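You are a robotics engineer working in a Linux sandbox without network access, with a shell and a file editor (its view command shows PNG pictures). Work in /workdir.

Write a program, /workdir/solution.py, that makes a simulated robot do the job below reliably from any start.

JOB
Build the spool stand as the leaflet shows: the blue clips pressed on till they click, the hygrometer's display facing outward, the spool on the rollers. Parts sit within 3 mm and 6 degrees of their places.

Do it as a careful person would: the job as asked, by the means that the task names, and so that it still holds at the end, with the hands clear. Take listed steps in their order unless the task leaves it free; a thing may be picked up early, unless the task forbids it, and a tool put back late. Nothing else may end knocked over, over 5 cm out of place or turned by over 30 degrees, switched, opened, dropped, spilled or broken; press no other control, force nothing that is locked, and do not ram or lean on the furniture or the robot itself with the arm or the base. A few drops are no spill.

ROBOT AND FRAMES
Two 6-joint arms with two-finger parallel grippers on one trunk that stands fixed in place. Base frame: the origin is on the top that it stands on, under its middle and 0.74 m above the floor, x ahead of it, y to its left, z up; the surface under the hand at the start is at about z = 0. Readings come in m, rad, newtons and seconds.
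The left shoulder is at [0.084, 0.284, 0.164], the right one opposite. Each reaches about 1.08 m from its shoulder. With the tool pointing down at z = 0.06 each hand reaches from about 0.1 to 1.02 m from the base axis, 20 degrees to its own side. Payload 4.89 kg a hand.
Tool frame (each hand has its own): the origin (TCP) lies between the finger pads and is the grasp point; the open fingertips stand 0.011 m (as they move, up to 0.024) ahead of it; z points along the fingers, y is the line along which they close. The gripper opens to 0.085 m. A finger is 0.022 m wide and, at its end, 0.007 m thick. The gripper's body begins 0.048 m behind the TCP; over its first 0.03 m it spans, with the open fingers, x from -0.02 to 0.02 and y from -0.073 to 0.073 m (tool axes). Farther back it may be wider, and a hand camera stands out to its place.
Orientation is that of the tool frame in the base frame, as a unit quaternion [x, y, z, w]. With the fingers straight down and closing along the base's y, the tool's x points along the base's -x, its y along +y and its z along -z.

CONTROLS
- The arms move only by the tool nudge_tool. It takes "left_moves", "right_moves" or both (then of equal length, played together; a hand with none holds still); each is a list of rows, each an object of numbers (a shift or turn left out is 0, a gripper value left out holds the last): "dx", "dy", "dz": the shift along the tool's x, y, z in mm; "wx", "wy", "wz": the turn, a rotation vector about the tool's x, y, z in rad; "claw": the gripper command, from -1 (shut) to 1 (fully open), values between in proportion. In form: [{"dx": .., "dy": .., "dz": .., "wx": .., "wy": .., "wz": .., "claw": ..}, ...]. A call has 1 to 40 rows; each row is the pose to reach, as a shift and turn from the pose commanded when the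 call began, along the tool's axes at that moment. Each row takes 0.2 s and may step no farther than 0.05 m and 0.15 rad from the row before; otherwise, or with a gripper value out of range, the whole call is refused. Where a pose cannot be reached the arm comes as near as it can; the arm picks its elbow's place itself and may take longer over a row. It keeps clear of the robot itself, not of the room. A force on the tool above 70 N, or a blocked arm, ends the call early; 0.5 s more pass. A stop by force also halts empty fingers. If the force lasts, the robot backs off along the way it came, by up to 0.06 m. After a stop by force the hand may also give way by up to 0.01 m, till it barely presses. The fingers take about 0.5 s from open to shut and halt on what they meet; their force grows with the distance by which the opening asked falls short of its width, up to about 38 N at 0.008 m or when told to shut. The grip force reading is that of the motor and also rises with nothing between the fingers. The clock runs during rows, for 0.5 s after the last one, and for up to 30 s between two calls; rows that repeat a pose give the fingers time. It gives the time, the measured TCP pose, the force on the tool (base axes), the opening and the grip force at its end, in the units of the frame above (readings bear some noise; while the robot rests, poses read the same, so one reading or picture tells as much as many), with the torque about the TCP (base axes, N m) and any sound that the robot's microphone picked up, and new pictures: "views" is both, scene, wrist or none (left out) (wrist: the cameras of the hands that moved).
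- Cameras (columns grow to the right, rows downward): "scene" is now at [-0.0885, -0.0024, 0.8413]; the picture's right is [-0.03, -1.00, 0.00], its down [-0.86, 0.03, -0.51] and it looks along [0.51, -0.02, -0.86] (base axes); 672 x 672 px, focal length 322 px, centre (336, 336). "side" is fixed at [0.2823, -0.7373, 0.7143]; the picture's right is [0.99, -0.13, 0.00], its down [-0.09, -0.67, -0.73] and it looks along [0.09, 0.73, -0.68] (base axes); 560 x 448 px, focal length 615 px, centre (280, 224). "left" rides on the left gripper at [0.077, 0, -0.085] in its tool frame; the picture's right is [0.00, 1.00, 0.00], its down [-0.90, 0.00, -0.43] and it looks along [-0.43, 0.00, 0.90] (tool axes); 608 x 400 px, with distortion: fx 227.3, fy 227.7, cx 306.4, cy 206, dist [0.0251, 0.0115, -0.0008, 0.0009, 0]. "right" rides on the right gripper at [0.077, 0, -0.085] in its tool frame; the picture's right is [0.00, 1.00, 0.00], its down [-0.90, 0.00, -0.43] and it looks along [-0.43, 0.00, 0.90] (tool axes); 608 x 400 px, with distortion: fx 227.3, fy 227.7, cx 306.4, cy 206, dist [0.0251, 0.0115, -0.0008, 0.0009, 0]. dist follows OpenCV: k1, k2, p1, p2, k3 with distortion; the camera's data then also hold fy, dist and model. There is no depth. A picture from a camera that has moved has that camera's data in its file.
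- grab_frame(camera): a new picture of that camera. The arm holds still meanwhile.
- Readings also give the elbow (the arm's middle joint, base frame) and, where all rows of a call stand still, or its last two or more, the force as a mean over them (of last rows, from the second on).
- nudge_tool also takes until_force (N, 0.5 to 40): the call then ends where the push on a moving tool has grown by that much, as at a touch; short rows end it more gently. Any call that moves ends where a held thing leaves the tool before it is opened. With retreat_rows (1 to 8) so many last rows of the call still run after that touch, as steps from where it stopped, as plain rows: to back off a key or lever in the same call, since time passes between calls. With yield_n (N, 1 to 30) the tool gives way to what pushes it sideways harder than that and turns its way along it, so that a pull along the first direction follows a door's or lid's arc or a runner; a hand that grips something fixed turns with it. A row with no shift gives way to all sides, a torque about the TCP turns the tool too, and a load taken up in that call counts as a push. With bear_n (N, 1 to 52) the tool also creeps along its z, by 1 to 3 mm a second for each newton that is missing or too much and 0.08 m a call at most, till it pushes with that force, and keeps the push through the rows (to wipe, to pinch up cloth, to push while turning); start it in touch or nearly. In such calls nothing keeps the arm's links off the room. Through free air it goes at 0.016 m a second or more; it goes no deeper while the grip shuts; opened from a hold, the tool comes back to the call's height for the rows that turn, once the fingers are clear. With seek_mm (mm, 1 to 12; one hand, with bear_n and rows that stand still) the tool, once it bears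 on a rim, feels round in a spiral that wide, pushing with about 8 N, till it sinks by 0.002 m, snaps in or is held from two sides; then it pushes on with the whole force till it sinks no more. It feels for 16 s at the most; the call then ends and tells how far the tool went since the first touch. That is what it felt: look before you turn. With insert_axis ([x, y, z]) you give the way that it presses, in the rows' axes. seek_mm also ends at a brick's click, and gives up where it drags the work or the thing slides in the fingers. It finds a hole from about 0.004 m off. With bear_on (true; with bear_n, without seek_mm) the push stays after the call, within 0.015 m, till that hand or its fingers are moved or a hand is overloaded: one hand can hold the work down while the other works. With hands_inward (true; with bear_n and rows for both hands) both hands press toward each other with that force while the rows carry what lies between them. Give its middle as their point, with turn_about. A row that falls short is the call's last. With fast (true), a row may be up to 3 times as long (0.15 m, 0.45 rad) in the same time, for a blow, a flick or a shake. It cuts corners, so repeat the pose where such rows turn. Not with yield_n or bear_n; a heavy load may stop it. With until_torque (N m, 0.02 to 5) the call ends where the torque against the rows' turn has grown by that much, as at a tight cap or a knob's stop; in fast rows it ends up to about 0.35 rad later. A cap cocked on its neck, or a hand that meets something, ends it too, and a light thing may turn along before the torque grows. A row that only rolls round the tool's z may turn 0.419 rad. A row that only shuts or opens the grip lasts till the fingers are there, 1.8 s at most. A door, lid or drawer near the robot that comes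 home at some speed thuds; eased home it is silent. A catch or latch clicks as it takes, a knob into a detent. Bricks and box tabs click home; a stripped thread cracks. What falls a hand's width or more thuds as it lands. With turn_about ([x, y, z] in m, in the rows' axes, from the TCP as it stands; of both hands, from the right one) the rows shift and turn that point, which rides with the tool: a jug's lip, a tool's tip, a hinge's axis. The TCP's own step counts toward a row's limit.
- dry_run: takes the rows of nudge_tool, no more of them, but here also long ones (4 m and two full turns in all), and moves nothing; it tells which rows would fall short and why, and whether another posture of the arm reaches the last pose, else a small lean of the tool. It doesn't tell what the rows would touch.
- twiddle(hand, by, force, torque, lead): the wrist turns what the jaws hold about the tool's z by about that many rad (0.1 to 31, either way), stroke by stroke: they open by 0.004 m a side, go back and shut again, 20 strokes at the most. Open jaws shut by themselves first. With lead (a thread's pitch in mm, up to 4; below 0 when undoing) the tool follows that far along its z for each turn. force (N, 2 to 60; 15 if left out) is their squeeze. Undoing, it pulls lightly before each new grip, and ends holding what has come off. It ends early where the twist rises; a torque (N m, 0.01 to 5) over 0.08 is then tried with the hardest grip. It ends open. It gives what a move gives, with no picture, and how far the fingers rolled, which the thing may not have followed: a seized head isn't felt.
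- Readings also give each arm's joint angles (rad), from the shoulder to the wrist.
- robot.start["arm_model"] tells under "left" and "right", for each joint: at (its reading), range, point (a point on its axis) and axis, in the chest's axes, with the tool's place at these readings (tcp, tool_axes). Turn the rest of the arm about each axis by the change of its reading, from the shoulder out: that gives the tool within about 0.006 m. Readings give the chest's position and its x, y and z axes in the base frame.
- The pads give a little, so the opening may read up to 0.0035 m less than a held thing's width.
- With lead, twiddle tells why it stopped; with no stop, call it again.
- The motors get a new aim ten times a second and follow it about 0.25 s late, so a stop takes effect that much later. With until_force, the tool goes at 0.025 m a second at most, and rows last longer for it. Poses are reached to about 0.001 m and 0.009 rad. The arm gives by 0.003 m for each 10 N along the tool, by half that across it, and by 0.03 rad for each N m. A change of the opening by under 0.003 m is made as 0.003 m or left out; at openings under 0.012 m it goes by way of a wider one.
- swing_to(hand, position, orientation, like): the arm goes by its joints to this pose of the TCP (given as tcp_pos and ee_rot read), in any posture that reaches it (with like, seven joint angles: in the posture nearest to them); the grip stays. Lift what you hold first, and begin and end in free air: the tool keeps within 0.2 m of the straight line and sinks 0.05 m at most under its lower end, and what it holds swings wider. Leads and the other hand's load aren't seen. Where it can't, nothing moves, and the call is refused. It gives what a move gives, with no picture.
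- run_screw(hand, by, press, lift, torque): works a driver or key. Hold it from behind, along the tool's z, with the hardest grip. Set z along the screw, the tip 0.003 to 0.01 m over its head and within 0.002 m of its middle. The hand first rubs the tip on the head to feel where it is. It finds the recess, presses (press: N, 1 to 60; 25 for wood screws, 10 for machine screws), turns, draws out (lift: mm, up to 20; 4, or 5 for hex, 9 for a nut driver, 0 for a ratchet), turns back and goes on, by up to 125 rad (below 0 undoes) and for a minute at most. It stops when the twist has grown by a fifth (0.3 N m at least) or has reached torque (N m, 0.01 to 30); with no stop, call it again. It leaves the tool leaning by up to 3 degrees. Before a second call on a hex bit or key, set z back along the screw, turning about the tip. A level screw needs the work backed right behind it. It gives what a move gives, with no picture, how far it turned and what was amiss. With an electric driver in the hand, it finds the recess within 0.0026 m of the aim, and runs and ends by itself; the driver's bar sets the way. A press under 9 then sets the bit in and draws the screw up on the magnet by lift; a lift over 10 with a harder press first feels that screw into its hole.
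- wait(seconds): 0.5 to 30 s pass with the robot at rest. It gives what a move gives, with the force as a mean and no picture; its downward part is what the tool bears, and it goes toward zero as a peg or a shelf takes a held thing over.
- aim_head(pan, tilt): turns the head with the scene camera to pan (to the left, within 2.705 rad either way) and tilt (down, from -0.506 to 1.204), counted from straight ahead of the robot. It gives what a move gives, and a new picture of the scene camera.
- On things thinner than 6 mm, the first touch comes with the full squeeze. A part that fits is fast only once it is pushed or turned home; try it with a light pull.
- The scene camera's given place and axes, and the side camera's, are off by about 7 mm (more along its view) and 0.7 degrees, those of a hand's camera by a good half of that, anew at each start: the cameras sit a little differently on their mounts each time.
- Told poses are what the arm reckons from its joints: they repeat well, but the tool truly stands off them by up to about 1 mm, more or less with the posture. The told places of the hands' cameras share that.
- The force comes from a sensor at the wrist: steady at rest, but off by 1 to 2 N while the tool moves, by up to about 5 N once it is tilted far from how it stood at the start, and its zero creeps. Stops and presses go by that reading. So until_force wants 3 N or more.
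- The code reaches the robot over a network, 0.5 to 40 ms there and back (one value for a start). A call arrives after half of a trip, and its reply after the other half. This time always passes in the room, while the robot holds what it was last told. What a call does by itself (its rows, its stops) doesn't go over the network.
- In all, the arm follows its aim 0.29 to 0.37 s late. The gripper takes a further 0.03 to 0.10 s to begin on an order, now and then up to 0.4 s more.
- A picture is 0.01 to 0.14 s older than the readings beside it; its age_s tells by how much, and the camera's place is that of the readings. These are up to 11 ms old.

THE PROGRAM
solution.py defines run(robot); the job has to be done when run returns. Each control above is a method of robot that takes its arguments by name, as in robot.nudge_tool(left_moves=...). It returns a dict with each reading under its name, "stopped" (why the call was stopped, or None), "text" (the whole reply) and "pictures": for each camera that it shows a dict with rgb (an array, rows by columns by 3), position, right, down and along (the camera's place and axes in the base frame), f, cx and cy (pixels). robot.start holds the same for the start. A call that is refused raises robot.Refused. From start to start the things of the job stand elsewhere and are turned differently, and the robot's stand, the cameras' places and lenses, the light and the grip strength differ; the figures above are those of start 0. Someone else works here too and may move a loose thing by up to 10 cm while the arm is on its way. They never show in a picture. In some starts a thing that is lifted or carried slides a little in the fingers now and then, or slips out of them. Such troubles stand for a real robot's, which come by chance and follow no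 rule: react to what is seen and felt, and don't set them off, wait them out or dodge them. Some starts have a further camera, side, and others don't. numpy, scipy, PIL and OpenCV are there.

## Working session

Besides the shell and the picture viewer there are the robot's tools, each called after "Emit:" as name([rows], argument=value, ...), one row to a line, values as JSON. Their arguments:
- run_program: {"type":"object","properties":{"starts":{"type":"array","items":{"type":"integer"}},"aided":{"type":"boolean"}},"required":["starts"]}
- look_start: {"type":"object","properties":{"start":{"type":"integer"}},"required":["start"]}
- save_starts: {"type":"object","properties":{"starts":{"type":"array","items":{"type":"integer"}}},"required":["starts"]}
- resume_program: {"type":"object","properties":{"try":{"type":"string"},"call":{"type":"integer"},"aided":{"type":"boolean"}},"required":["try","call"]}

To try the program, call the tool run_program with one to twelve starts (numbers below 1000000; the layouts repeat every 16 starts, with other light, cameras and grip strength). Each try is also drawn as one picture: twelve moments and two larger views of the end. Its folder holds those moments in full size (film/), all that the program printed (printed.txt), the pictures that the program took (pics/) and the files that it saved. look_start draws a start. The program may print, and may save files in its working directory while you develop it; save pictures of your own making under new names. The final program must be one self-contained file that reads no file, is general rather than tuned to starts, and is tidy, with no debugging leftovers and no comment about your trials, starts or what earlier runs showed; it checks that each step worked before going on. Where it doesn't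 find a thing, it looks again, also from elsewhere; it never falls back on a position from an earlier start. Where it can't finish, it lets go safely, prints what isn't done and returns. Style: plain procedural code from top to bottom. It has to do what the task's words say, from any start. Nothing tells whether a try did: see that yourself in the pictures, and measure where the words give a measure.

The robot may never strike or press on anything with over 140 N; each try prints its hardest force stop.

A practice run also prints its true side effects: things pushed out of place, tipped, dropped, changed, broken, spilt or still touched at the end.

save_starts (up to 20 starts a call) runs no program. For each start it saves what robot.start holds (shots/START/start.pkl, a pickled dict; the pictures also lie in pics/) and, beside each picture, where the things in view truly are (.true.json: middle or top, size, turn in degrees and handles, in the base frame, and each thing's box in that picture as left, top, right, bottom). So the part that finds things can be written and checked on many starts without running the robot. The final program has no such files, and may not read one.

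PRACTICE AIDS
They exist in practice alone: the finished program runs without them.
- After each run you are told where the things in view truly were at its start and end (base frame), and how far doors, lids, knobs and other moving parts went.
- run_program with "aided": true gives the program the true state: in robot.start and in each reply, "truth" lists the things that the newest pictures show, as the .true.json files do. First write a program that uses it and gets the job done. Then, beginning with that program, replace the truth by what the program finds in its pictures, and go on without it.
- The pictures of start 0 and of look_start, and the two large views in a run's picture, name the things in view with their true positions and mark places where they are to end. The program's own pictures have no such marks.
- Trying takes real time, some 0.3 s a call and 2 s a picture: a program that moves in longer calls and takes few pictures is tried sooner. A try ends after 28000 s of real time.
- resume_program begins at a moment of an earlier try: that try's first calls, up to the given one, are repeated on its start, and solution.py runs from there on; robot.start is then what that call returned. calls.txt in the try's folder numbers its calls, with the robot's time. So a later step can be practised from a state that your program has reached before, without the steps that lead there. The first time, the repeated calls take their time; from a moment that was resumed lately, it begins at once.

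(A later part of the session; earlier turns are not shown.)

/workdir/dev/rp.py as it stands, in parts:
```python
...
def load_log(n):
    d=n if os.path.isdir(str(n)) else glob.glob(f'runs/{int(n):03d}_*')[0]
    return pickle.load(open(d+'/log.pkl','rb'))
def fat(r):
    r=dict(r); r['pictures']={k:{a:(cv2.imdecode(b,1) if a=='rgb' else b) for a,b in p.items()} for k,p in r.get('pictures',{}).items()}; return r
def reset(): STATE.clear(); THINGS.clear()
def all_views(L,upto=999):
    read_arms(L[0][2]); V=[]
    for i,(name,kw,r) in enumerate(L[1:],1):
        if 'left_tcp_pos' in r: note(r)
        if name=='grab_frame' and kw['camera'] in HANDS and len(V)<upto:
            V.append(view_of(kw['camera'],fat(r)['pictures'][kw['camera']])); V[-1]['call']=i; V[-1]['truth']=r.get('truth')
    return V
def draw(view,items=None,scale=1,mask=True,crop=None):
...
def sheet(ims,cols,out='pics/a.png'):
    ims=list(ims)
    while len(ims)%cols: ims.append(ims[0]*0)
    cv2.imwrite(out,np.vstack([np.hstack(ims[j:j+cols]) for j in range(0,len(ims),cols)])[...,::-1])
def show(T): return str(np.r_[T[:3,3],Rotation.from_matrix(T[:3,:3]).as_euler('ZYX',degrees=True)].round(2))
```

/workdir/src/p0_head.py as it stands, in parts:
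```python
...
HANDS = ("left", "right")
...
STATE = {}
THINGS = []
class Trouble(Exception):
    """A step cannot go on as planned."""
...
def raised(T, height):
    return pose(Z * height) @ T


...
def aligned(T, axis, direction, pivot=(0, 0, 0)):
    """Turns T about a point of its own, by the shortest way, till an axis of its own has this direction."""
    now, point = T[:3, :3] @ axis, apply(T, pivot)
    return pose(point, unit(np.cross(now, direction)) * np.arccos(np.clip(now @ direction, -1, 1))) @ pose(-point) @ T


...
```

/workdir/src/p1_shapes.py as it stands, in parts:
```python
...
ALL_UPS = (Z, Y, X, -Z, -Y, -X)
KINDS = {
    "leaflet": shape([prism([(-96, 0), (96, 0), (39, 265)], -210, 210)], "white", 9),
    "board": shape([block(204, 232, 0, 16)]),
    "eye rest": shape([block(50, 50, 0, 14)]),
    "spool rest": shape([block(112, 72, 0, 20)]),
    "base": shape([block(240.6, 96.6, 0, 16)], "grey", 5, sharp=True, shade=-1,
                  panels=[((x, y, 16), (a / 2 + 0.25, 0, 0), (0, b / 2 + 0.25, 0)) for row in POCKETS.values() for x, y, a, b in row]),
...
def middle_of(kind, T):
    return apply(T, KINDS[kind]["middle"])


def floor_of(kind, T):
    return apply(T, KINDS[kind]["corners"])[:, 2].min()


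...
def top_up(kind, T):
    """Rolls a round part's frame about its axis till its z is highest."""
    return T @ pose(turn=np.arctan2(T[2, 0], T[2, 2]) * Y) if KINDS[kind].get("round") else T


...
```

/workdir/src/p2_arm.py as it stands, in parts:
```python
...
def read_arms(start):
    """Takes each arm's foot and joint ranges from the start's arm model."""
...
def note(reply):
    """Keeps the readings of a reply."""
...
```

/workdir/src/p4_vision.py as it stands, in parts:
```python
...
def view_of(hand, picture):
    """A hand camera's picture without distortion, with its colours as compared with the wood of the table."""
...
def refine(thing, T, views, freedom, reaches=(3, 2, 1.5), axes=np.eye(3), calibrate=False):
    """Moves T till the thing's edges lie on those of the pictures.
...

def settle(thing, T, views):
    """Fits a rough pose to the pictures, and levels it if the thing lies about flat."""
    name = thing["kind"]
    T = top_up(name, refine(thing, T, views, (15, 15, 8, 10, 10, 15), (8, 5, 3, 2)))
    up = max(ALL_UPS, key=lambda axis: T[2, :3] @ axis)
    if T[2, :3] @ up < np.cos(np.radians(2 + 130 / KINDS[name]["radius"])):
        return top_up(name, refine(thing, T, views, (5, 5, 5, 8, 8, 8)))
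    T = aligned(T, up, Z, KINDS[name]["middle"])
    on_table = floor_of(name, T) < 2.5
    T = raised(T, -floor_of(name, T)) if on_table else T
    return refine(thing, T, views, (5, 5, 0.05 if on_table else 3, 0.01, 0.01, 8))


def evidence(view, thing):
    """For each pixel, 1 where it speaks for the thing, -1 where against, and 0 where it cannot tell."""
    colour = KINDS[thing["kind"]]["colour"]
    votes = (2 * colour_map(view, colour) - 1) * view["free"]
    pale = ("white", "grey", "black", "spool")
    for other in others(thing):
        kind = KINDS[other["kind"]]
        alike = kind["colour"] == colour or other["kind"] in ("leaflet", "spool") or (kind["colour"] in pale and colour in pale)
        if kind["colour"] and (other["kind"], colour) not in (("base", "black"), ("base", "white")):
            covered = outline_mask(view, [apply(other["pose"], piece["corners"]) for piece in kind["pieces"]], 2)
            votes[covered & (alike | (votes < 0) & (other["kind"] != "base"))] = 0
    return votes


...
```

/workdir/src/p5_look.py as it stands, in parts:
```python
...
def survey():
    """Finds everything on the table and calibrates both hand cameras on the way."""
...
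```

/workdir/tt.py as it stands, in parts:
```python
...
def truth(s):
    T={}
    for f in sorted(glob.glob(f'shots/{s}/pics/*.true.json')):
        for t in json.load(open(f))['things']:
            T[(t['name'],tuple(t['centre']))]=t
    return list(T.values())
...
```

```bash
cd /workdir && cat mk.sh tt.py dev/wrap.py dev/rp.py dev/e10.py dev/lib1.py dev/e7.py dev/e9.py; ls runs; for s in 0 1 2; do echo == $s; cat runs/015_start$s/dev.txt | head -70; done
```

```text
#!/bin/bash
# usage: mk.sh [extra dev files]  -> solution.py
cd /workdir; cat src/p*.py "$@" > solution.py; python3 -m py_compile solution.py
import json,glob,sys
def truth(s):
    T={}
    for f in sorted(glob.glob(f'shots/{s}/pics/*.true.json')):
        for t in json.load(open(f))['things']:
            T[(t['name'],tuple(t['centre']))]=t
    return list(T.values())
if __name__=='__main__':
  for s in range(16):
    print('--',s, len(glob.glob(f'shots/{s}/pics/*.true.json')))
    for t in sorted(truth(s),key=lambda t:t['name']):
        print('  ',t['name'][:24].ljust(24),t['centre'],t['size'],t['yaw'],t['tilt'], {k:v for k,v in t.items() if k not in('name','centre','size','yaw','tilt','box','foot_top_z')} or '')


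# ======== dev wrapper
import pickle, time, sys
np.set_printoptions(precision=2, suppress=True, linewidth=200)
class Spy:
    def __init__(s, robot):
        s.r = robot; s.start = robot.start; s.Refused = robot.Refused; s.log = [('start', {}, s.slim(robot.start))]
    def slim(s, r):
        r = dict(r); r['pictures'] = {k: {a: (cv2.imencode('.png', b)[1] if a == 'rgb' else b) for a, b in p.items()} for k, p in r.get('pictures', {}).items()}; return r
    def __getattr__(s, name):
        def call(**kw):
            r = getattr(s.r, name)(**kw); s.log.append((name, kw, s.slim(r))); return r
        return call
_run = run
def run(robot):
    spy = Spy(robot)
    try: _run(spy)
    finally: pickle.dump(spy.log, open('log.pkl', 'wb'))
LOG = []
def fmt(T): return str(np.r_[T[:3, 3], Rotation.from_matrix(T[:3, :3]).as_euler('ZYX', degrees=True)].round(1))
def say(*a):
    with open('dev.txt', 'a') as f: print(len(STATE['robot'].log) - 1, *a, file=f)
def spy_on(name, after):
    f = globals()[name]
    def g(*a, **k):
        r = f(*a, **k); after(r, *a, **k); return r
    globals()[name] = g
spy_on('best_pose', lambda r, th, v, g: say('   best', th['kind'], len(v), fmt(r[0]), round(r[1], 2)))
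spy_on('calibrate', lambda r, h, b: say('calib', h, bool(r), STATE['mount', h][:3, 3], np.degrees(rotvec(STATE['mount', h])), STATE['offset', h], fmt(b['pose'])))
import pickle,glob,sys,time,os,json
os.chdir('/workdir')
for f in sorted(glob.glob('src/p*.py')): exec(compile(open(f).read(),f,'exec'))
np.set_printoptions(precision=2,suppress=True,linewidth=200)
def load_log(n):
    d=n if os.path.isdir(str(n)) else glob.glob(f'runs/{int(n):03d}_*')[0]
    return pickle.load(open(d+'/log.pkl','rb'))
def fat(r):
    r=dict(r); r['pictures']={k:{a:(cv2.imdecode(b,1) if a=='rgb' else b) for a,b in p.items()} for k,p in r.get('pictures',{}).items()}; return r
def reset(): STATE.clear(); THINGS.clear()
def all_views(L,upto=999):
    read_arms(L[0][2]); V=[]
    for i,(name,kw,r) in enumerate(L[1:],1):
        if 'left_tcp_pos' in r: note(r)
        if name=='grab_frame' and kw['camera'] in HANDS and len(V)<upto:
            V.append(view_of(kw['camera'],fat(r)['pictures'][kw['camera']])); V[-1]['call']=i; V[-1]['truth']=r.get('truth')
    return V
def draw(view,items=None,scale=1,mask=True,crop=None):
    im=view['rgb'].copy()
    if mask: im[~view['free']]=im[~view['free']]*0.5+[100,0,100]
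    o=np.zeros(2); size=(int(608*scale),int(400*scale))
    if crop is not None: size=(crop[1],crop[1]); o=pixels(view,crop[0])-crop[1]/2/scale
    im=cv2.warpAffine(im,np.array([[scale,0,-o[0]*scale],[0,scale,-o[1]*scale]]),size,flags=cv2.INTER_CUBIC).clip(0,255).astype(np.uint8)
    for th,T in (items if items is not None else [(t,t['pose']) for t in others()]):
        if KINDS[th['kind']]['colour'] is None: P=apply(T,KINDS[th['kind']]['edges'][::3,0])
        else: P=find_edges(view,th,T,2)[0]
        for u in pixels(view,P): cv2.circle(im,tuple(((u-o)*scale).round().clip(-9,9999).astype(int)),0 if scale<2 else 1,(0,255,0) if th['kind']!='pod' else (255,0,0),-1)
    return im[::-1,::-1]
def sheet(ims,cols,out='pics/a.png'):
    ims=list(ims)
    while len(ims)%cols: ims.append(ims[0]*0)
    cv2.imwrite(out,np.vstack([np.hstack(ims[j:j+cols]) for j in range(0,len(ims),cols)])[...,::-1])
def show(T): return str(np.r_[T[:3,3],Rotation.from_matrix(T[:3,:3]).as_euler('ZYX',degrees=True)].round(2))
def run(robot):
    STATE["robot"]=robot; read_arms(robot.start)
    try: survey()
    except Trouble as e: print('TROUBLE',e)
    for t in things('clip')+things('hygrometer')+things('frame')[:1]+things('roller')[:1]+things('eye')+things('pod'):
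        if t['pose'] is not None:
            p=middle_of(t['kind'],t['pose']); v=look_at(hand_for(p),[p,p])
            if len(v)<2: print('few views',t['kind'],p)
import pickle
np.set_printoptions(precision=2, suppress=True, linewidth=200)
S={}
def tool(h):
    r=S['r']; return pose(np.array(r[h+'_tcp_pos'])*1000,Rotation.from_quat(r[h+'_ee_rot']).as_rotvec())
def begin(robot):
    S['robot']=robot; S['r']=robot.start
    for h in HANDS: S[h]=tool(h)
def row(A,B,gap=None):
    D=inv(A)@B; r=dict(zip(['dx','dy','dz','wx','wy','wz'],map(float,[*D[:3,3],*rotvec(D)])))
    if gap is not None: r['claw']=float(np.clip(gap/42.5-1,-1,1))
    return r
def send(h,P,gap=None,**kw):
    r=S['r']=S['robot'].nudge_tool(**{h+'_moves':[row(S[h],T,gap) for T in P]},**kw)
    S[h]=tool(h) if r['stopped'] or 'bear_n' in kw else P[-1]
    if np.linalg.norm(r[h+'_force'])<2.5:
        E=inv(tool(h))@S[h]; S[h]=tool(h)@pose(E[:3,3].clip(-.55,.55),rotvec(E).clip(-.005,.005))
    return r
def line(A,B,step=35,turn=7):
    n=int(max(1,np.ceil(distance(A,B)/step),np.ceil(angle(A,B)/turn))); return [between(A,B,(i+1)/n) for i in range(n)]
def go(h,T,step=35,gap=None,**kw):
    P=line(S[h],T,step)
    for i in range(0,len(P),40):
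        r=send(h,P[i:i+40],gap,**kw)
        if r['stopped']: break
    return r
def claw(h,gap): return send(h,[S[h]]*3,gap)
def st(h,tag='',ref=None):
    r=S['r']; ex={k[:28]:str(v)[:70] for k,v in r.items() if k not in S['robot'].start and 'joints allow' not in k and 'stopped' not in k and 'right_mean' not in k}
    D=inv(S[h] if ref is None else ref)@tool(h)
    print(tag,D[:3,3],np.degrees(rotvec(D)),'F',r[h+'_force'],'gap',r[h+'_finger_gap'],r[h+'_gripper_force'],(r['stopped'] or '')[:75],ex or '')
def snap(c,name):
    r=S['robot'].grab_frame(camera=c); pickle.dump(dict(pic=r['pictures'][c],r={k:v for k,v in S['r'].items() if k!='pictures'}),open(name+'.pkl','wb'))
def tru(name,c='side'):
    r=S['robot'].grab_frame(camera=c); L=[t for t in r['truth'] if any(n in t['name'] for n in name.split())]
    print('TRUTH',[(t['name'][-6:],t['centre'],t['yaw'],t['tilt']) for t in L]); return L
def mk(h): pass

def peck(h,P,G,depth,tag=''):
    for k in range(20):
        off=0.42*np.sqrt(k)*np.array([np.cos(2.4*k),np.sin(2.4*k),0]); T=P@pose(off)@G
        go(h,raised(T,depth+2.5),15); send(h,[S[h],raised(T,depth+2)]); a=(inv(P)@tool(h)@inv(G))
        send(h,[raised(T,z) for z in np.arange(depth+1.5,-2,-0.7)],until_force=3.5)
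        b=inv(P)@tool(h)@inv(G); print(tag,k,off[:2],a[:3,3],np.degrees(rotvec(a))[2].round(2),'->',b[:3,3],np.degrees(rotvec(b)),S['r'][h+'_force'])
        if b[2,3]<depth*0.3: return
def run(robot):
    begin(robot); h='left'
    go('right',pose((350,-600,350))@DOWN)
    B=pose((435.9,-57.16,-1))@spin(Z,91.08)
    G=pose((0,0,20+tip_depth(8)))@spin(Z,0)@DOWN
    for x,y in((416.8,34),(462.8,-34)):
        F=pose((x,204.3,5))@spin(Z,-90+0.0); P=B@pose((0,y,6))@spin(Z,180)
        go(h,raised(F@G,80),gap=26); go(h,F@G,15); claw(h,0); g=inv(F)@tool(h); G2=pose((g[0,3],0,g[2,3]))@DOWN; go(h,raised(F@G,90),15); go(h,raised(P@G,80))
        peck(h,P,G2,10,'frame'); claw(h,22); go(h,raised(S[h],90)); tru('base frame')
    G=pose((0,0,tip_depth(20)-8))@spin(Z,90)@DOWN
    for y,x in((164,-40),(244,40)):
        F=pose((347,y-0.5,25))@spin(Z,-90); P=B@pose((x,0,48.1))@spin(Z,180)
        go(h,raised(F@G,120),gap=40); go(h,F@G,15); claw(h,0); go(h,raised(F@G,110),15); go(h,raised(P@G,80)); snap(h,f'roll{x}')
        peck(h,P,G,15,'roll'); claw(h,32); go(h,raised(S[h],90)); tru('base roller')
    snap(h,'done')
def clipgrip(lean):
    a=np.radians(lean); z=-np.array([0,np.cos(a),np.sin(a)])   # clip y is up while it lies
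    x=np.array([0,np.sin(a),-np.cos(a)])
    tip=np.array([0,-6+1.2,8.0])+11*x   # low corner of the pad
    return from_axes(tip-z*tip_depth(22),np.cross(z,x),z)
def run(robot):
    begin(robot); h='left'
    B=pose((435.9,-57.16,-1))@spin(Z,91.08)
    F=pose((399.2,374,5))@spin(Z,-22)@spin(X,90); G=clipgrip(50)
    pass
    go(h,raised(F@G,150),gap=36); go(h,raised(F@G,30)); snap(h,'c0'); go(h,F@G,8); st(h,'at'); claw(h,0); st(h,'grip'); snap(h,'c1')
    go(h,raised(F@G,150),15); snap(h,'c2'); tru('clip')
    P=B@pose((40,34,60))
    go(h,raised(P@G,90)); go(h,raised(P@G,15),15); snap(h,'c3'); tru('clip')
    for z in (9,7,6,5,4,3,2,1,0):
        go(h,raised(P@G,z)); send(h,[S[h]]*2); b=inv(P)@tool(h)@inv(G); print(z,b[:3,3],S['r'][h+'_force']); st(h)
        if S['r'][h+'_force'][2]>6: break
    snap(h,'c4'); tru('clip')
    claw(h,34); go(h,S[h]@pose((0,0,-40)),10); snap(h,'c5'); tru('clip')
    T=P@pose((0,0,12+tip_depth(0)))@DOWN
    go(h,raised(S[h],30)); go(h,raised(T,40),gap=0); go(h,raised(T,9),10)
    for z in np.arange(7,-16,-1.5):
        go(h,raised(T,z)); st(h,f'press {z}',T)
        if S['r'][h+'_force'][2]>50: break
    go(h,raised(T,60)); tru('clip base'); claw(h,85); snap(h,'c6')
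002_start1
003_start0
004_start0
004_start1
005_start0
006_start0
007_start0
008_start0
009_start0
010_start0
011_start0
012_start0
013_start0
014_start0
015_start0
015_start1
015_start2
== 0
39    best leaflet 5 [650.   12.1  -3.5   2.   -3.3  -1.6] 0.8
39    best leaflet 2 [ 397.  -720.6   -0.  -114.6    0.    -0. ] 0.13
39    best leaflet 3 [-94.7 129.1   0.   23.3  -0.    0. ] 0.03
39    best leaflet 3 [ -93.4 -124.6    0.   155.8   -0.     0. ] 0.04
39    best leaflet 5 [477.3  41.7  -2.2   2.2  -1.3   1.9] 0.2
39    best spool 5 [ 431.4 -337.9   81.1   86.9    0.    -0. ] 0.72
39    best spool 5 [413.6 -92.7  78.7 -87.9   0.    0. ] 0.4
39    best spool 2 [ 572.5 -700.7   81.4 -170.8    0.     0. ] 0.28
39    best spool 2 [ -91.3   95.3   82.7 -179.7    0.    -0. ] 0.29
39    best base 5 [430.9 -55.9   0.   91.3   0.   -0. ] 0.79
39    best base 5 [ 444.6 -172.9  -13.1   95.1   -1.     8.7] 0.33
39    best base 5 [377.3 145.5   0.4 -63.1   4.   -3.1] 0.05
39    best base 5 [258.2 202.2   4.9   1.4  -4.8  -6.4] 0.05
60 calib right True [0.79 0.48 6.84] [-0.35 -0.09  0.13] [-0.11  0.01  1.09] [435.8 -56.3   0.   91.1   0.    0. ]
85 calib left True [-3.32  1.07  1.1 ] [-0.11  0.22  0.26] [-0.24  0.78  1.92] [435.8 -56.3   0.   91.1  -0.    0. ]
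85    best frame 5 [462.8 205.1   6.1 -90.1  -0.    0. ] 0.76
85    best frame 5 [416.9 205.    6.4 -90.    0.    0. ] 0.82
85    best frame 5 [462.8 205.1   6.1 -90.1  -0.    0. ] 0.76
85    best roller 5 [424.9 -83.7  19.8 -90.5  -0.    5.4] 0.19
85    best roller 5 [346.4 164.   26.8 -90.   -0.    0. ] 0.86
85    best roller 5 [346.4 244.   26.5 -89.8   0.    0. ] 0.87
85    best roller 2 [-84.2 -68.4  26.9  58.3  -0.    0. ] 0.14
85    best roller 2 [-65.2 100.7  26.5 179.7  -0.   -0. ] 0.36
85    best roller 5 [424.9 -83.7  19.8 -90.5  -0.    5.4] 0.19
85    best roller 5 [346.4 164.   26.8 -90.   -0.    0. ] 0.86
85    best roller 2 [-84.2 -68.4  26.9  58.3  -0.    0. ] 0.14
85    best roller 2 [-65.2 100.7  26.5 179.7  -0.   -0. ] 0.36
85    best roller 5 [ 471.1 -196.9   26.1  179.3   -0.     0. ] 0.14
85    best clip 5 [ 527.3  271.1    6.  -142.8   -0.    90. ] 0.73
85    best clip 5 [ 263.3  -26.1    6.  -137.9   -0.    90. ] 0.51
85    best clip 5 [398.6 375.1   6.  -23.3  -0.   90. ] 0.79
85    best clip 5 [294.2 396.5   6.   86.2   0.   90. ] 0.71
85    best clip 5 [ 527.3  271.1    6.  -142.8   -0.    90. ] 0.73
85    best clip 5 [ 263.3  -26.1    6.  -137.9   -0.    90. ] 0.51
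85    best clip 5 [294.2 396.5   6.   86.2   0.   90. ] 0.71
85    best clip 5 [ 263.3  -26.1    6.  -137.9   -0.    90. ] 0.51
85    best clip 5 [294.2 396.5   6.   86.2   0.   90. ] 0.71
85    best clip 5 [ 263.3  -26.1    6.  -137.9   -0.    90. ] 0.51
85    best pod 5 [ 288.1 -233.4   -0.   -89.3   -0.    -0. ] 0.8
85    best hygrometer 5 [467.9  28.3 -24.1 -91.1  -9.6   6. ] 0.47
85    best hygrometer 5 [ 483.8 -219.7   -0.  -114.3   -0.     0. ] 0.51
85    best hygrometer 5 [403.6 -89.7  -0.  -88.3   0.    0. ] 0.18
85    best hygrometer 5 [453.6 -79.4 -18.8  92.4  -3.4  27.7] 0.35
85    best hygrometer 5 [ 286.5 -240.2    3.4 -178.6   -0.     0. ] 0.63
85    best eye 3 [ 192.5 -304.8    5.6  -30.1    0.    -0. ] 0.8
85    best eye 5 [ 273.5 -219.4   -3.9 -172.2    0.7   -9.9] 0.07
== 1
39    best leaflet 5 [654.5 -34.5   1.8  -0.3   3.5  -0.2] 0.66
39    best leaflet 2 [ 627.7 -666.4    0.   170.9    0.     0. ] 0.16
39    best leaflet 2 [-93.5 126.4  -0.   24.6  -0.   -0. ] 0.03
39    best leaflet 3 [ -86.8 -126.2    0.   159.1   -0.    -0. ] 0.06
39    best leaflet 2 [ 834.8 -361.3    0.     7.6    0.     0. ] 0.05
39    best spool 5 [ 344.3 -232.    79.5   84.6   -0.     0. ] 0.53
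39    best spool 2 [ 577.6 -676.8   82.7 -166.     0.     0. ] 0.17
39    best spool 2 [-90.2 -78.1  84.7 143.8  -0.    0. ] 0.2
39    best base 5 [ 389.9  -29.    -5.4 -153.2   -0.6    0.2] 0.79
39    best base 5 [378.7 143.7   2.2 119.3  -2.4  12.4] 0.03
39    best base 5 [ 338.8 -139.7   -6.2   89.4   -1.   -13.2] 0.19
39    best base 5 [ 342.5 -194.3   -5.    87.9   17.9  -33.3] 0.12
61 calib right True [ 3.22  6.22 -1.52] [-0.48  0.03 -0.38] [-0.19 -0.1  -4.46] [ 398.4  -24.4   -5.4 -153.    -0.6    0.2]
85 calib left True [-2.32 -4.2  -3.07] [-0.46  0.25 -0.73] [ 0.94  0.28 -4.9 ] [ 398.3  -24.5   -5.4 -153.1   -0.6    0.2]
85    best frame 5 [463.7 205.4  -0.  -89.3  -0.    0. ] 0.6
85    best frame 5 [417.7 204.5   0.6 -89.6  -0.    0. ] 0.65
85    best frame 5 [463.8 205.4  -0.  -89.3  -0.    0. ] 0.6
85    best roller 5 [428.4  -7.4  20.4 173.9   0.  -10.9] 0.18
85    best roller 5 [347.7 162.9  20.2  90.6   0.    0. ] 0.61
85    best roller 5 [347.5 242.2  22.  -89.4  -0.    0. ] 0.63
85    best roller 2 [ -59.  -111.1   26.4  178.9    0.    -0. ] 0.2
85    best roller 3 [-82.   59.8  27.  -55.2   0.   -7.5] 0.11
85    best roller 5 [428.4  -7.4  20.4 173.9   0.  -10.9] 0.18
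85    best roller 5 [347.7 162.9  20.2  90.6   0.    0. ] 0.61
85    best roller 2 [ -59.  -111.1   26.4  178.9    0.    -0. ] 0.2
85    best roller 3 [-82.   59.8  27.  -55.2   0.   -7.5] 0.11
85    best clip 5 [496.9 302.3   2.7  80.8   4.1  79.7] 0.67
85    best clip 4 [212.9 -35.8   6.  -98.7   0.   90. ] 0.52
85    best clip 4 [ 186.2  220.3    2.  -150.5    9.6  107.3] 0.54
85    best clip 4 [ 141.7  -55.3   -0.8 -174.3  -13.1  100.6] 0.46
85    best clip 4 [212.9 -35.8   6.  -98.7   0.   90. ] 0.52
85    best clip 4 [ 186.2  220.3    2.  -150.5    9.6  107.3] 0.54
85    best clip 4 [ 141.7  -55.3   -0.8 -174.3  -13.1  100.6] 0.46
85    best clip 4 [212.9 -35.8   6.  -98.7   0.   90. ] 0.52
85    best clip 4 [ 141.7  -55.3   -0.8 -174.3  -13.1  100.6] 0.46
85    best clip 4 [ 141.7  -55.3   -0.8 -174.3  -13.1  100.6] 0.46
85    best pod 3 [ 198.9 -491.3   -0.   165.7   -0.    -0. ] 0.53
85    best hygrometer 3 [ 205.2 -491.1    0.  -100.2   -0.     0. ] 0.45
85    best hygrometer 5 [ 125.4 -116.2   -0.  -153.7   -0.     0. ] 0.42
85    best hygrometer 2 [ 133.  -435.1    2.7 -102.    -0.9   -5.8] 0.58
85    best eye 5 [ 281.2 -395.5    0.   -23.1   -0.    -0. ] 0.76
115    best clip 3 [144.4 -54.7  -0.3 -34.3  12.2  99. ] 0.49
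115    best clip 3 [143.4 -60.    1.8  28.8 -15.3 -92.5] 0.58
115    best clip 3 [141.  -57.6   5.8  32.2 -11.1 171.2] 0.48
== 2
39    best leaflet 5 [620.4   3.6   3.5   1.5  -0.   -0. ] 0.77
39    best leaflet 2 [ 649.9 -666.4    0.   165.1    0.     0. ] 0.06
39    best leaflet 3 [ 120.1 -102.6    8.2   84.2  -10.     3.2] 0.17
39    best leaflet 2 [  86.9   45.2   -6.5 -106.3   -1.2   -6. ] 0.05
39    best leaflet 5 [404.   61.1   0.  113.7   0.   -0. ] 0.12
39    best spool 5 [ 420.8 -354.4   79.2  -95.3    0.     0. ] 0.63
39    best spool 5 [285.2 -67.7  73.2 159.3   0.    0. ] 0.31
39    best spool 5 [284.9 -68.2  72.7 -21.4   0.    0. ] 0.33
39    best base 5 [244.6 -60.4   2.  164.8   2.5   2.5] 0.76
39    best base 4 [173.8 337.6   3.9 136.1   0.    0. ] 0.0
59 calib right True [ 8.78  1.12 11.48] [ 0.02 -2.24 -0.12] [-0.17 -0.04  3.39] [252.1 -58.7   2.  162.8   2.5   2.5]
84 calib left True [-6.88  1.89  0.9 ] [-0.69  1.86  0.49] [-1.6   0.16 -5.87] [252.3 -58.7   2.  165.    2.5   2.5]
84    best frame 5 [423.6 159.7   7.9  88.4  -2.3  -1.5] 0.42
84    best frame 5 [468.8 156.9   8.6 -90.8  -0.    0. ] 0.37
84    best frame 5 [423.6 159.7   7.9  88.4  -2.3  -1.5] 0.42
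84    best frame 5 [468.8 156.9   8.6 -90.8  -0.    0. ] 0.37
84    best roller 5 [224.  -53.7  31.4  -2.6   0.   -0. ] 0.15
84    best roller 5 [352.4 120.3  26.9 -91.1  -0.    0. ] 0.41
84    best roller 5 [353.8 200.3  32.5 -91.1  -0.   -0. ] 0.39
84    best roller 3 [ 670.5 -184.8   34.8   15.9    0.     0. ] 0.38
84    best roller 5 [224.  -53.7  31.4  -2.6   0.   -0. ] 0.15
84    best roller 5 [352.4 120.3  26.9 -91.1  -0.    0. ] 0.41
84    best roller 5 [353.8 200.3  32.5 -91.1  -0.   -0. ] 0.39
84    best roller 3 [ 670.5 -184.8   34.8   15.9    0.     0. ] 0.38
84    best pod 5 [ 318.9 -211.4   39.3   71.2   -7.9 -176.7] 0.31
84    best hygrometer 5 [ 160.  -174.8   41.6   74.5   -4.1 -168.6] 0.32
84    best hygrometer 5 [343.9 -91.1   1.9  73.1  15.8   3. ] 0.29
84    best hygrometer 4 [179.5   0.8  40.2 163.9   0.7 170.8] 0.28
84    best hygrometer 5 [ 419.2 -332.1   -0.     0.5   -0.    -0. ] 0.19
84    best hygrometer 5 [ 420.6 -329.    38.   165.9   -0.  -180. ] 0.21
84    best eye 4 [ 245.1 -385.5   -0.   -18.4    0.     0. ] 0.47
113    best frame 5 [465.  158.5  10.1 -90.9  -0.    0. ] 0.42
113    best frame 5 [419.2 159.7  10.  -91.1   0.   -0. ] 0.49
113    best frame 5 [465.  158.5  10.2 -90.8  -0.    0. ] 0.43
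113    best frame 5 [418.7 157.6  17.6 -91.4   0.   -0. ] 0.5
113    best frame 5 [465.  158.5  10.1 -90.9  -0.    0. ] 0.42
113    best frame 5 [465.  158.5  10.2 -90.8  -0.    0. ] 0.43
113    best frame 5 [417.9 156.8  74.9 -91.3  -0.  180. ] 0.48
113    best roller 5 [ 303.8  -92.3   28.9 -165.4    0.   -10.4] 0.19
113    best roller 5 [361.2 113.4  23.4 -87.7   0.    0. ] 0.4
113    best roller 5 [369.9 193.2  24.3  80.2  -0.   -0. ] 0.3
113    best roller 5 [284.2 -62.4  17.5  51.9   0.    0. ] 0.2
113    best roller 5 [360.9 113.4  23.5 -88.    0.    0. ] 0.41
113    best roller 5 [362.2 196.8  28.8  77.    0.   10. ] 0.37
113    best roller 5 [ 303.8  -92.3   28.9 -165.4    0.   -10.4] 0.19
113    best roller 5 [361.2 113.4  23.4 -87.7   0.    0. ] 0.4
113    best roller 5 [369.9 193.2  24.3  80.2  -0.   -0. ] 0.3
113    best roller 5 [284.2 -62.4  17.5  51.9   0.    0. ] 0.2
113    best roller 5 [360.9 113.4  23.5 -88.    0.    0. ] 0.41
113    best roller 5 [362.2 196.8  28.8  77.    0.   10. ] 0.37
113    best clip 5 [424.  299.9  23.7  61.5  90.  159.6] 0.28
113    best clip 5 [424.  299.9  23.7  61.5  90.  159.6] 0.28
113    best clip 5 [424.  299.9  23.7  61.5  90.  159.6] 0.28
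113    best clip 5 [424.  299.9  23.7  61.5  90.  159.6] 0.28
113    best pod 4 [ 323.6 -229.2    0.    73.2    0.     0. ] 0.42
113    best pod 4 [ 323.7 -229.1    0.    73.9    0.     0. ] 0.43
113    best hygrometer 4 [ 162.6 -178.8   27.5   60.1   -3.  -163.6] 0.26
113    best hygrometer 3 [ 121.   368.    29.7   49.9   -8.2 -176. ] 0.28
113    best hygrometer 3 [ 126.2 -379.7   -0.   -52.6   -0.     0. ] 0.27
113    best hygrometer 2 [ 110.8 -446.3    1.2  -43.7   15.     1.3] 0.52
113    best hygrometer 2 [109.7 466.3   0.2 -44.4  -2.  -12.6] 0.38
113    best eye 4 [ 249.4 -388.6  -11.8 -123.4    3.3    6.9] 0.4
113    best eye 4 [ 249.3 -388.8  -12.2 -122.8    3.     7. ] 0.41
155    best frame 5 [462.4 152.2  35.7 -91.1   5.    2.1] 0.59
155    best frame 5 [461.  152.3  36.2 -91.4  -0.    0. ] 0.54
155    best frame 5 [416.7 127.7  26.3  88.9  -0.    0. ] 0.22
155    best frame 5 [461.1 158.4  36.5  88.9   0.   -0. ] 0.51
155    best roller 5 [224.2 -43.1  37.6  24.4   0.   -6.7] 0.18
155    best roller 2 [ -46.1 -160.9   25.9    2.2    0.    -0. ] 0.22
155    best roller 5 [355.2 119.5  34.7 -99.3   0.   12.3] 0.39
```

View /workdir/start0/pics/000_scene.png

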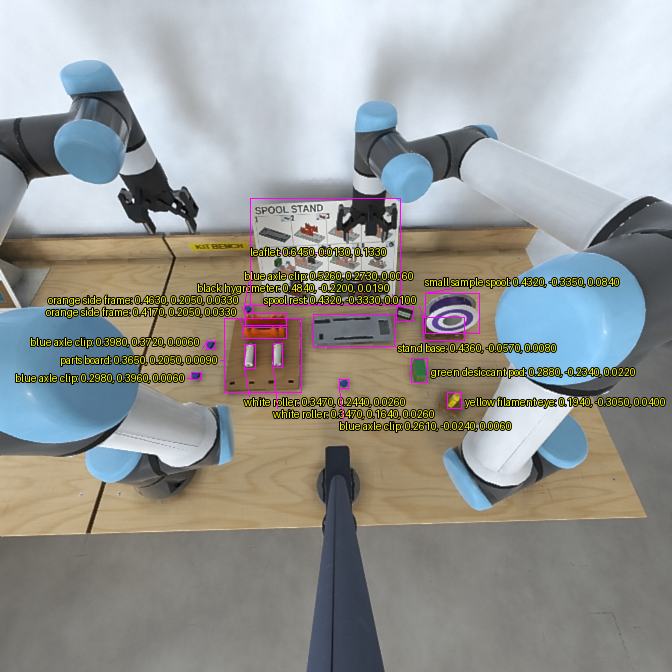

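View /workdir/start0/pics/000_side.png

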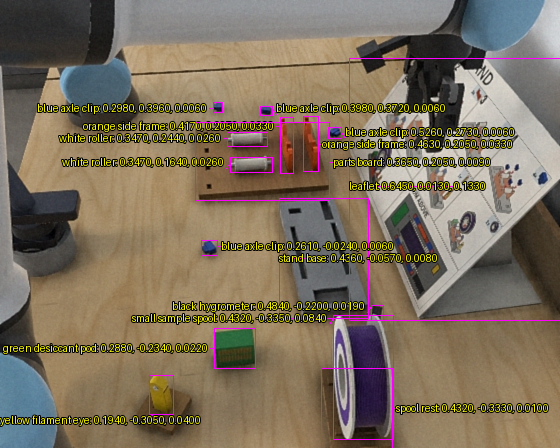

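```bash
cd /workdir && cat > dev/o1.py <<'EOF'
exec(open('/workdir/dev/rp.py').read())
import tt
for s in (0,1,2):
    reset(); L=load_log(f'runs/015_start{s}'); V=all_views(L,22)
    print(s,[(v['hand'][0],v['call']) for v in V])
    print([(t['name'][-8:],t['centre'],t['yaw']) for t in tt.truth(s) if 'base' in t['name']])
    if s==2: sheet([draw(v,[],0.66) for v in V[:12]],4)
EOF
PYTHONPATH=/workdir python3 dev/o1.py; ls runs/015_start0; head -c 600 runs/015_start0/printed.txt
```

```text
calls.txt
dev.txt
film
film.png
log.pkl
pics
printed.txt
solution.pyTraceback (most recent call last):
  File "/workdir/dev/o1.py", line 1, in <module>
    exec(open('/workdir/dev/rp.py').read())
    ~~~~^^^^^^^^^^^^^^^^^^^^^^^^^^^^^^^^^^^
  File "<string>", line 3, in <module>
  File "src/p0_head.py", line 8, in <module>
    import cv2
ModuleNotFoundError: No module named 'cv2'
```

View /workdir/pics/a.png

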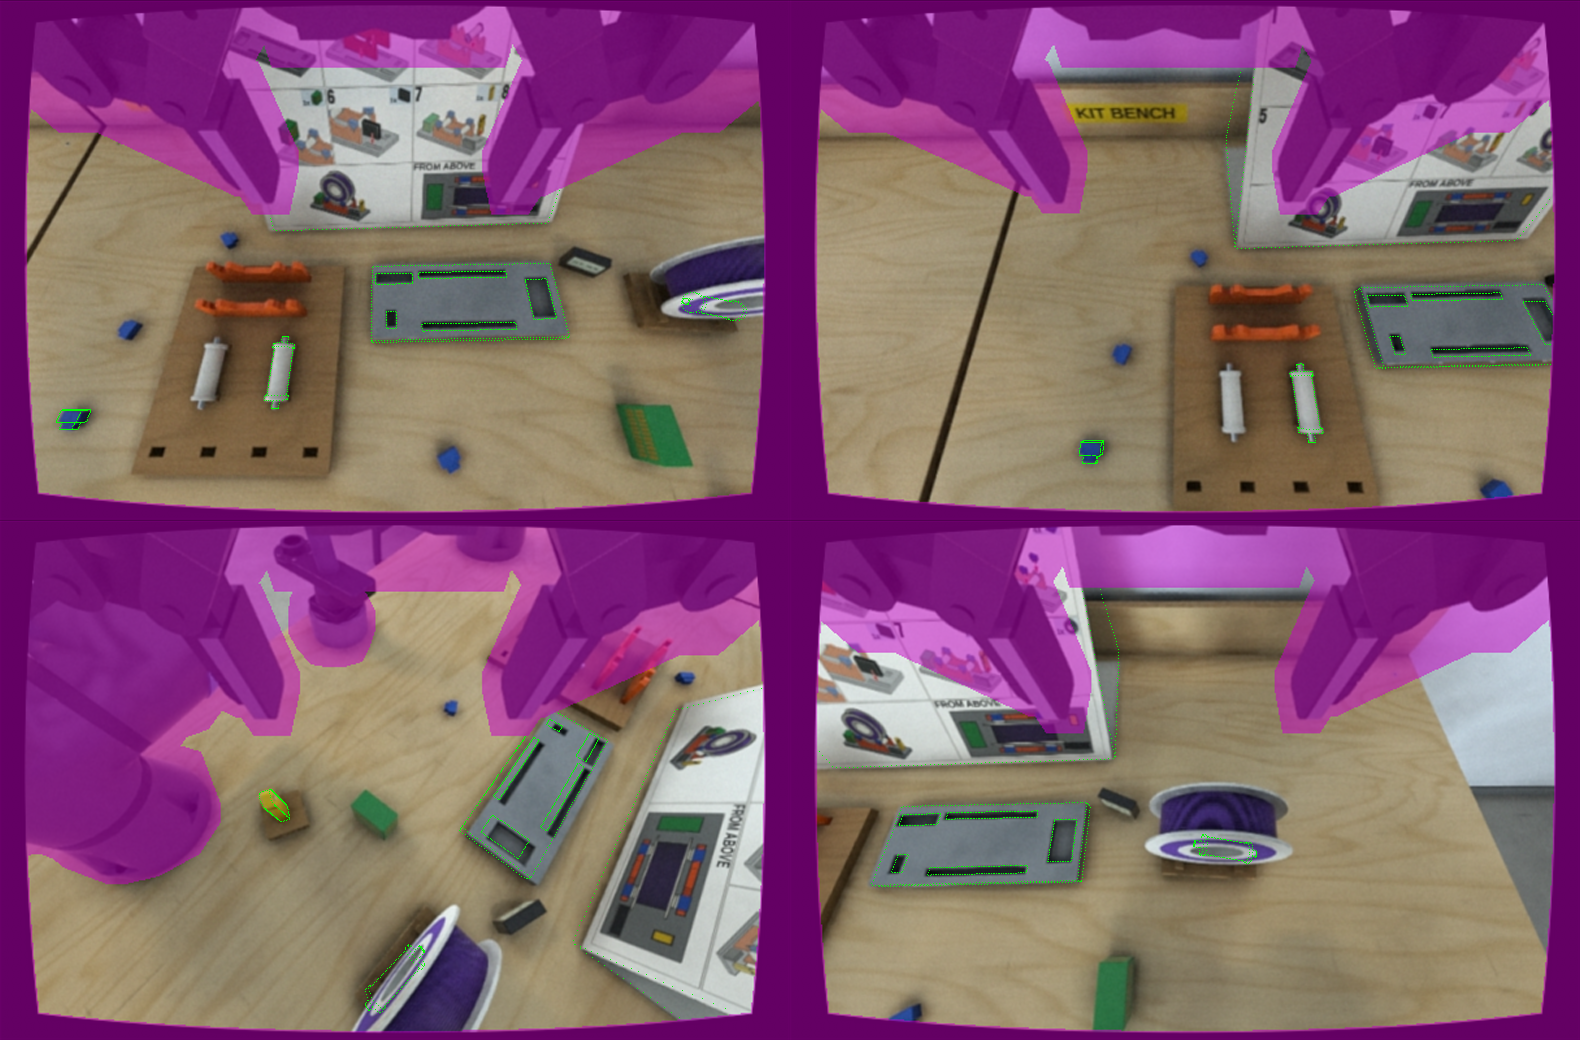

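```bash
cd /workdir && echo $PYTHONPATH; sed -i 's|^os.chdir(./workdir.)|os.chdir("/workdir"); sys.path.insert(0,"/workdir")|' dev/rp.py && python3 dev/o1.py; grep -n "fps\|real" runs/015_start0/calls.txt | head -3; tail -2 runs/015_start0/calls.txt
```

```text
0 [('l', 5), ('l', 8), ('l', 12), ('l', 15), ('l', 19), ('r', 25), ('r', 28), ('r', 32), ('r', 35), ('r', 39), ('r', 42), ('r', 45), ('r', 49), ('r', 52), ('r', 55), ('r', 59), ('l', 68), ('l', 71), ('l', 75), ('l', 78), ('l', 81), ('l', 84)]
[('and base', [0.436, -0.057, 0.008], 91.0)]
1 [('l', 5), ('l', 8), ('l', 12), ('l', 15), ('l', 19), ('r', 25), ('r', 28), ('r', 32), ('r', 35), ('r', 39), ('r', 42), ('r', 46), ('r', 50), ('r', 53), ('r', 57), ('r', 60), ('l', 68), ('l', 71), ('l', 75), ('l', 78), ('l', 81), ('l', 84)]
[('and base', [0.398, -0.025, 0.008], -153.0)]
2 [('l', 5), ('l', 8), ('l', 12), ('l', 15), ('l', 19), ('r', 25), ('r', 28), ('r', 32), ('r', 35), ('r', 39), ('r', 42), ('r', 45), ('r', 48), ('r', 51), ('r', 54), ('r', 58), ('l', 66), ('l', 69), ('l', 73), ('l', 76), ('l', 79), ('l', 83)]
[('and base', [0.253, -0.057, 0.008], 164.0)]
151 243.5 s nudge_tool
152 243.6 s grab_frame
```

View /workdir/pics/a.png

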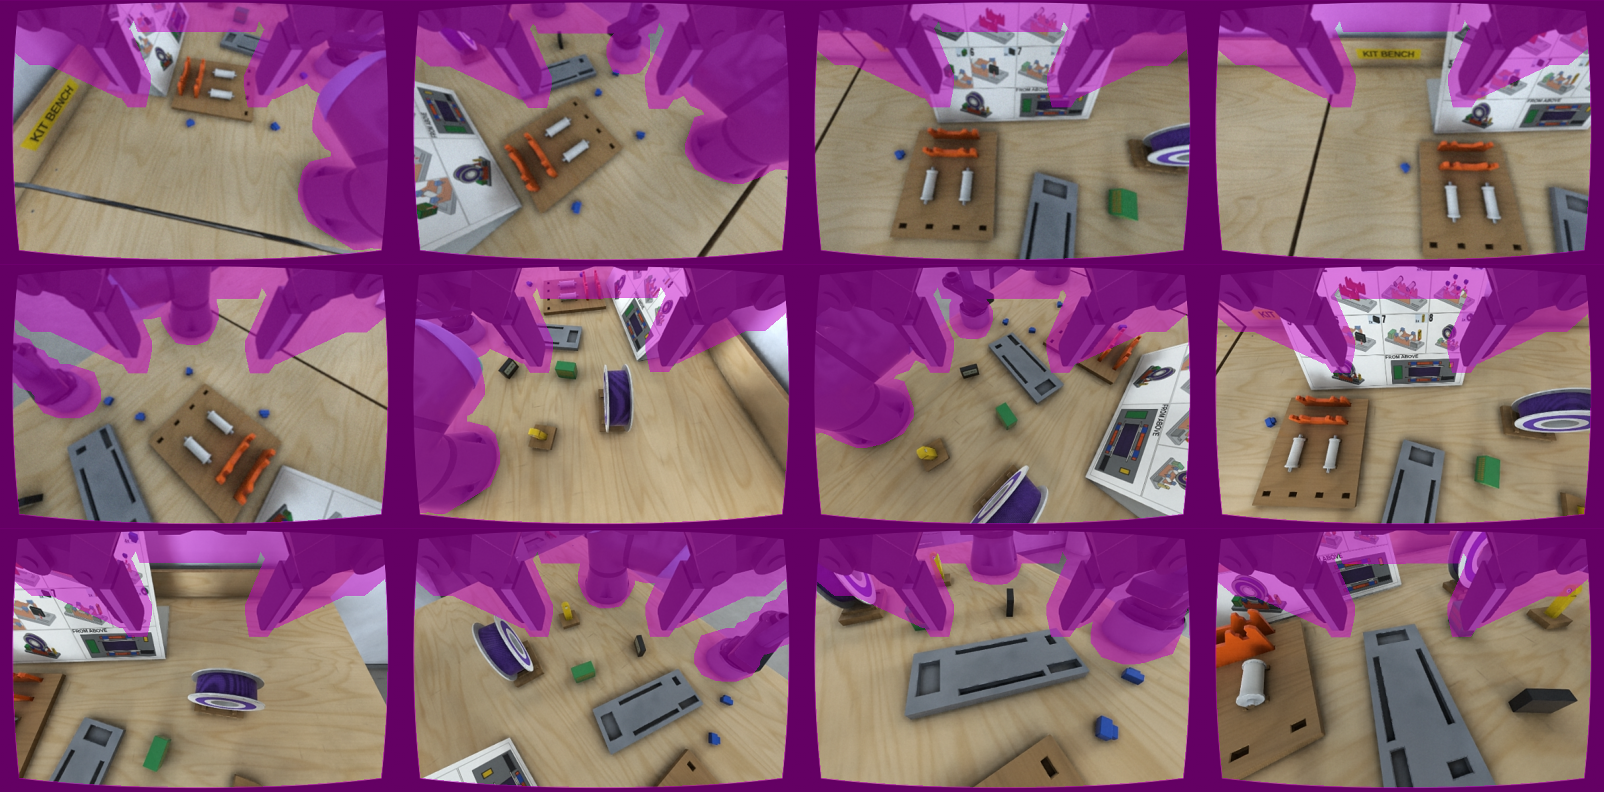

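```bash
cd /workdir && python3 - <<'EOF'
import re
p='src/p4_vision.py'; s=open(p).read()
old=s[s.index("def settle("):s.index("def evidence(")]
new='''def settle(thing, T, views):
    """Fits a rough pose to the pictures, and levels it if the thing lies about flat."""
    name = thing["kind"]
    if KINDS[name].get("flat"):
        return refine(thing, T, views, (15, 15, 0.01, 0.01, 0.01, 15), (8, 5, 3, 2, 1.5))
    T = top_up(name, refine(thing, T, views, (15, 15, 8, 10, 10, 15), (8, 5, 3, 2)))
    up = max(ALL_UPS, key=lambda axis: T[2, :3] @ axis)
    if T[2, :3] @ up < np.cos(np.radians(4 + 130 / KINDS[name]["radius"])):
        return top_up(name, refine(thing, T, views, (5, 5, 5, 8, 8, 8)))
    T = aligned(T, up, Z, KINDS[name]["middle"])
    on_table = floor_of(name, T) < 2.5
    T = raised(T, -floor_of(name, T)) if on_table else T
    return refine(thing, T, views, (5, 5, 0.05 if on_table else 3, 0.01, 0.01, 8))


'''
s=s.replace(old,new); open(p,'w').write(s)
p='src/p1_shapes.py'; s=open(p).read()
s=s.replace('"white", 9),','"white", 9, flat=True),').replace('"grey", 5, sharp=True, shade=-1,','"grey", 5, flat=True, sharp=True, shade=-1,')
open(p,'w').write(s)
EOF
cat > dev/sv.py <<'EOF'
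exec(open('/workdir/dev/rp.py').read())
import tt
NAMES={'clip':'clip','frame':'frame','roller':'roller','pod':'pod','hygrometer':'hygrom','eye':'filament eye','spool':'sample spool','base':'base','leaflet':'leaflet','board':'board','eye rest':'guide rest','spool rest':'spool rest'}
def err(th,s):
    c=[t for t in tt.truth(s%16) if NAMES[th['kind']] in t['name']]
    if th['pose'] is None: return 'MISSING'
    m=middle_of(th['kind'],th['pose'])
    if not c: return 'no truth '+str(m.round())
    t=min(c,key=lambda t:np.linalg.norm(1000*np.array(t['centre'])-m))
    return f"{np.linalg.norm((1000*np.array(t['centre'])-m)[:2]):.1f}/{(m[2]-1000*t['centre'][2]):.1f}"
def offline_survey(d,verbose=False):
    reset(); L=load_log(d); read_arms(L[0][2]); it=iter(list(enumerate(L))[1:])
    def nextview():
        for i,(name,kw,r) in it:
            if 'left_tcp_pos' in r: note(r)
            if name=='grab_frame' and kw['camera'] in HANDS:
                v=view_of(kw['camera'],fat(r)['pictures'][kw['camera']]); v['call']=i; ALL.append(v); return v
    g=globals(); g['ALL']=[]
    def ov(h,r):
        if r: raise Trouble('more views wanted')
        return [nextview() for _ in range(5)]
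    g['overview']=ov; g['look_at']=lambda h,spots,reach=165:[nextview() for _ in spots]
    g['take_turn']=lambda *a:None; g['set_gap']=lambda *a:None; g['nextview']=nextview
    try: survey()
    except Trouble as e: print('TROUBLE',e)
def spy_best():
    f=best_pose
    def g(th,v,gs):
        r=f(th,v,gs); print('   best',th['kind'],len(v),show(r[0]),round(r[1],2)); return r
    globals()['best_pose']=g
if __name__=='__main__':
  if '-v' in sys.argv: spy_best()
  for d in [a for a in sys.argv[1:] if a!='-v']:
    s=int(d.split('start')[1].strip('/')); t0=time.time(); offline_survey(d)
    print(d,round(time.time()-t0),[(STATE['mount',h][:3,3].round(1),STATE['offset',h].round(1)) for h in HANDS]); print('   ',' '.join(t['kind'][:4]+':'+err(t,s) for t in THINGS))
EOF
python3 dev/sv.py runs/015_start0 runs/015_start1 runs/015_start2
```

```text
runs/015_start0 19 [(array([-3.3,  1.1,  1.1]), array([-0.2,  0.8,  1.9])), (array([0.8, 0.5, 6.8]), array([-0.1,  0. ,  1.1]))]
    leaf:1.8/-0.5 spoo:0.2/0.1 base:0.7/0.0 fram:0.1/0.4 fram:0.2/0.2 roll:0.6/0.5 roll:0.6/0.8 clip:0.9/0.0 clip:0.2/-0.0 clip:1.3/0.0 clip:0.7/0.0 pod:0.6/-0.0 hygr:198.5/3.3 eye:1.5/-0.3
runs/015_start1 16 [(array([-1.1, -2.5, -3.4]), array([0.1, 0.1, 0.2])), (array([ 2.7,  7.2, -3.2]), array([-0.2, -0.1, -0.9]))]
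    leaf:3.4/-0.5 spoo:0.5/0.0 base:0.2/-0.0 fram:0.5/0.6 fram:0.4/0.5 roll:0.3/0.3 roll:0.4/1.0 clip:1.0/0.0 clip:0.5/-0.0 clip:0.4/-0.0 clip:0.4/0.0 pod:1.5/-0.0 hygr:0.7/-0.0 eye:1.2/1.9
runs/015_start2 15 [(array([-0.5, -1.4,  8.9]), array([-0. , -0.7, -0.5])), (array([1.9, 2.5, 8.5]), array([-0.2, -0. , -0. ]))]
    leaf:2.1/-0.5 spoo:0.8/0.1 base:0.5/0.0 fram:0.6/1.2 fram:0.8/0.7 roll:0.9/0.9 roll:0.7/0.5 clip:0.0/0.0 clip:1.6/0.0 clip:1.5/0.0 clip:0.5/0.0 pod:0.7/-0.0 hygr:0.6/-0.0 eye:0.9/0.1
```

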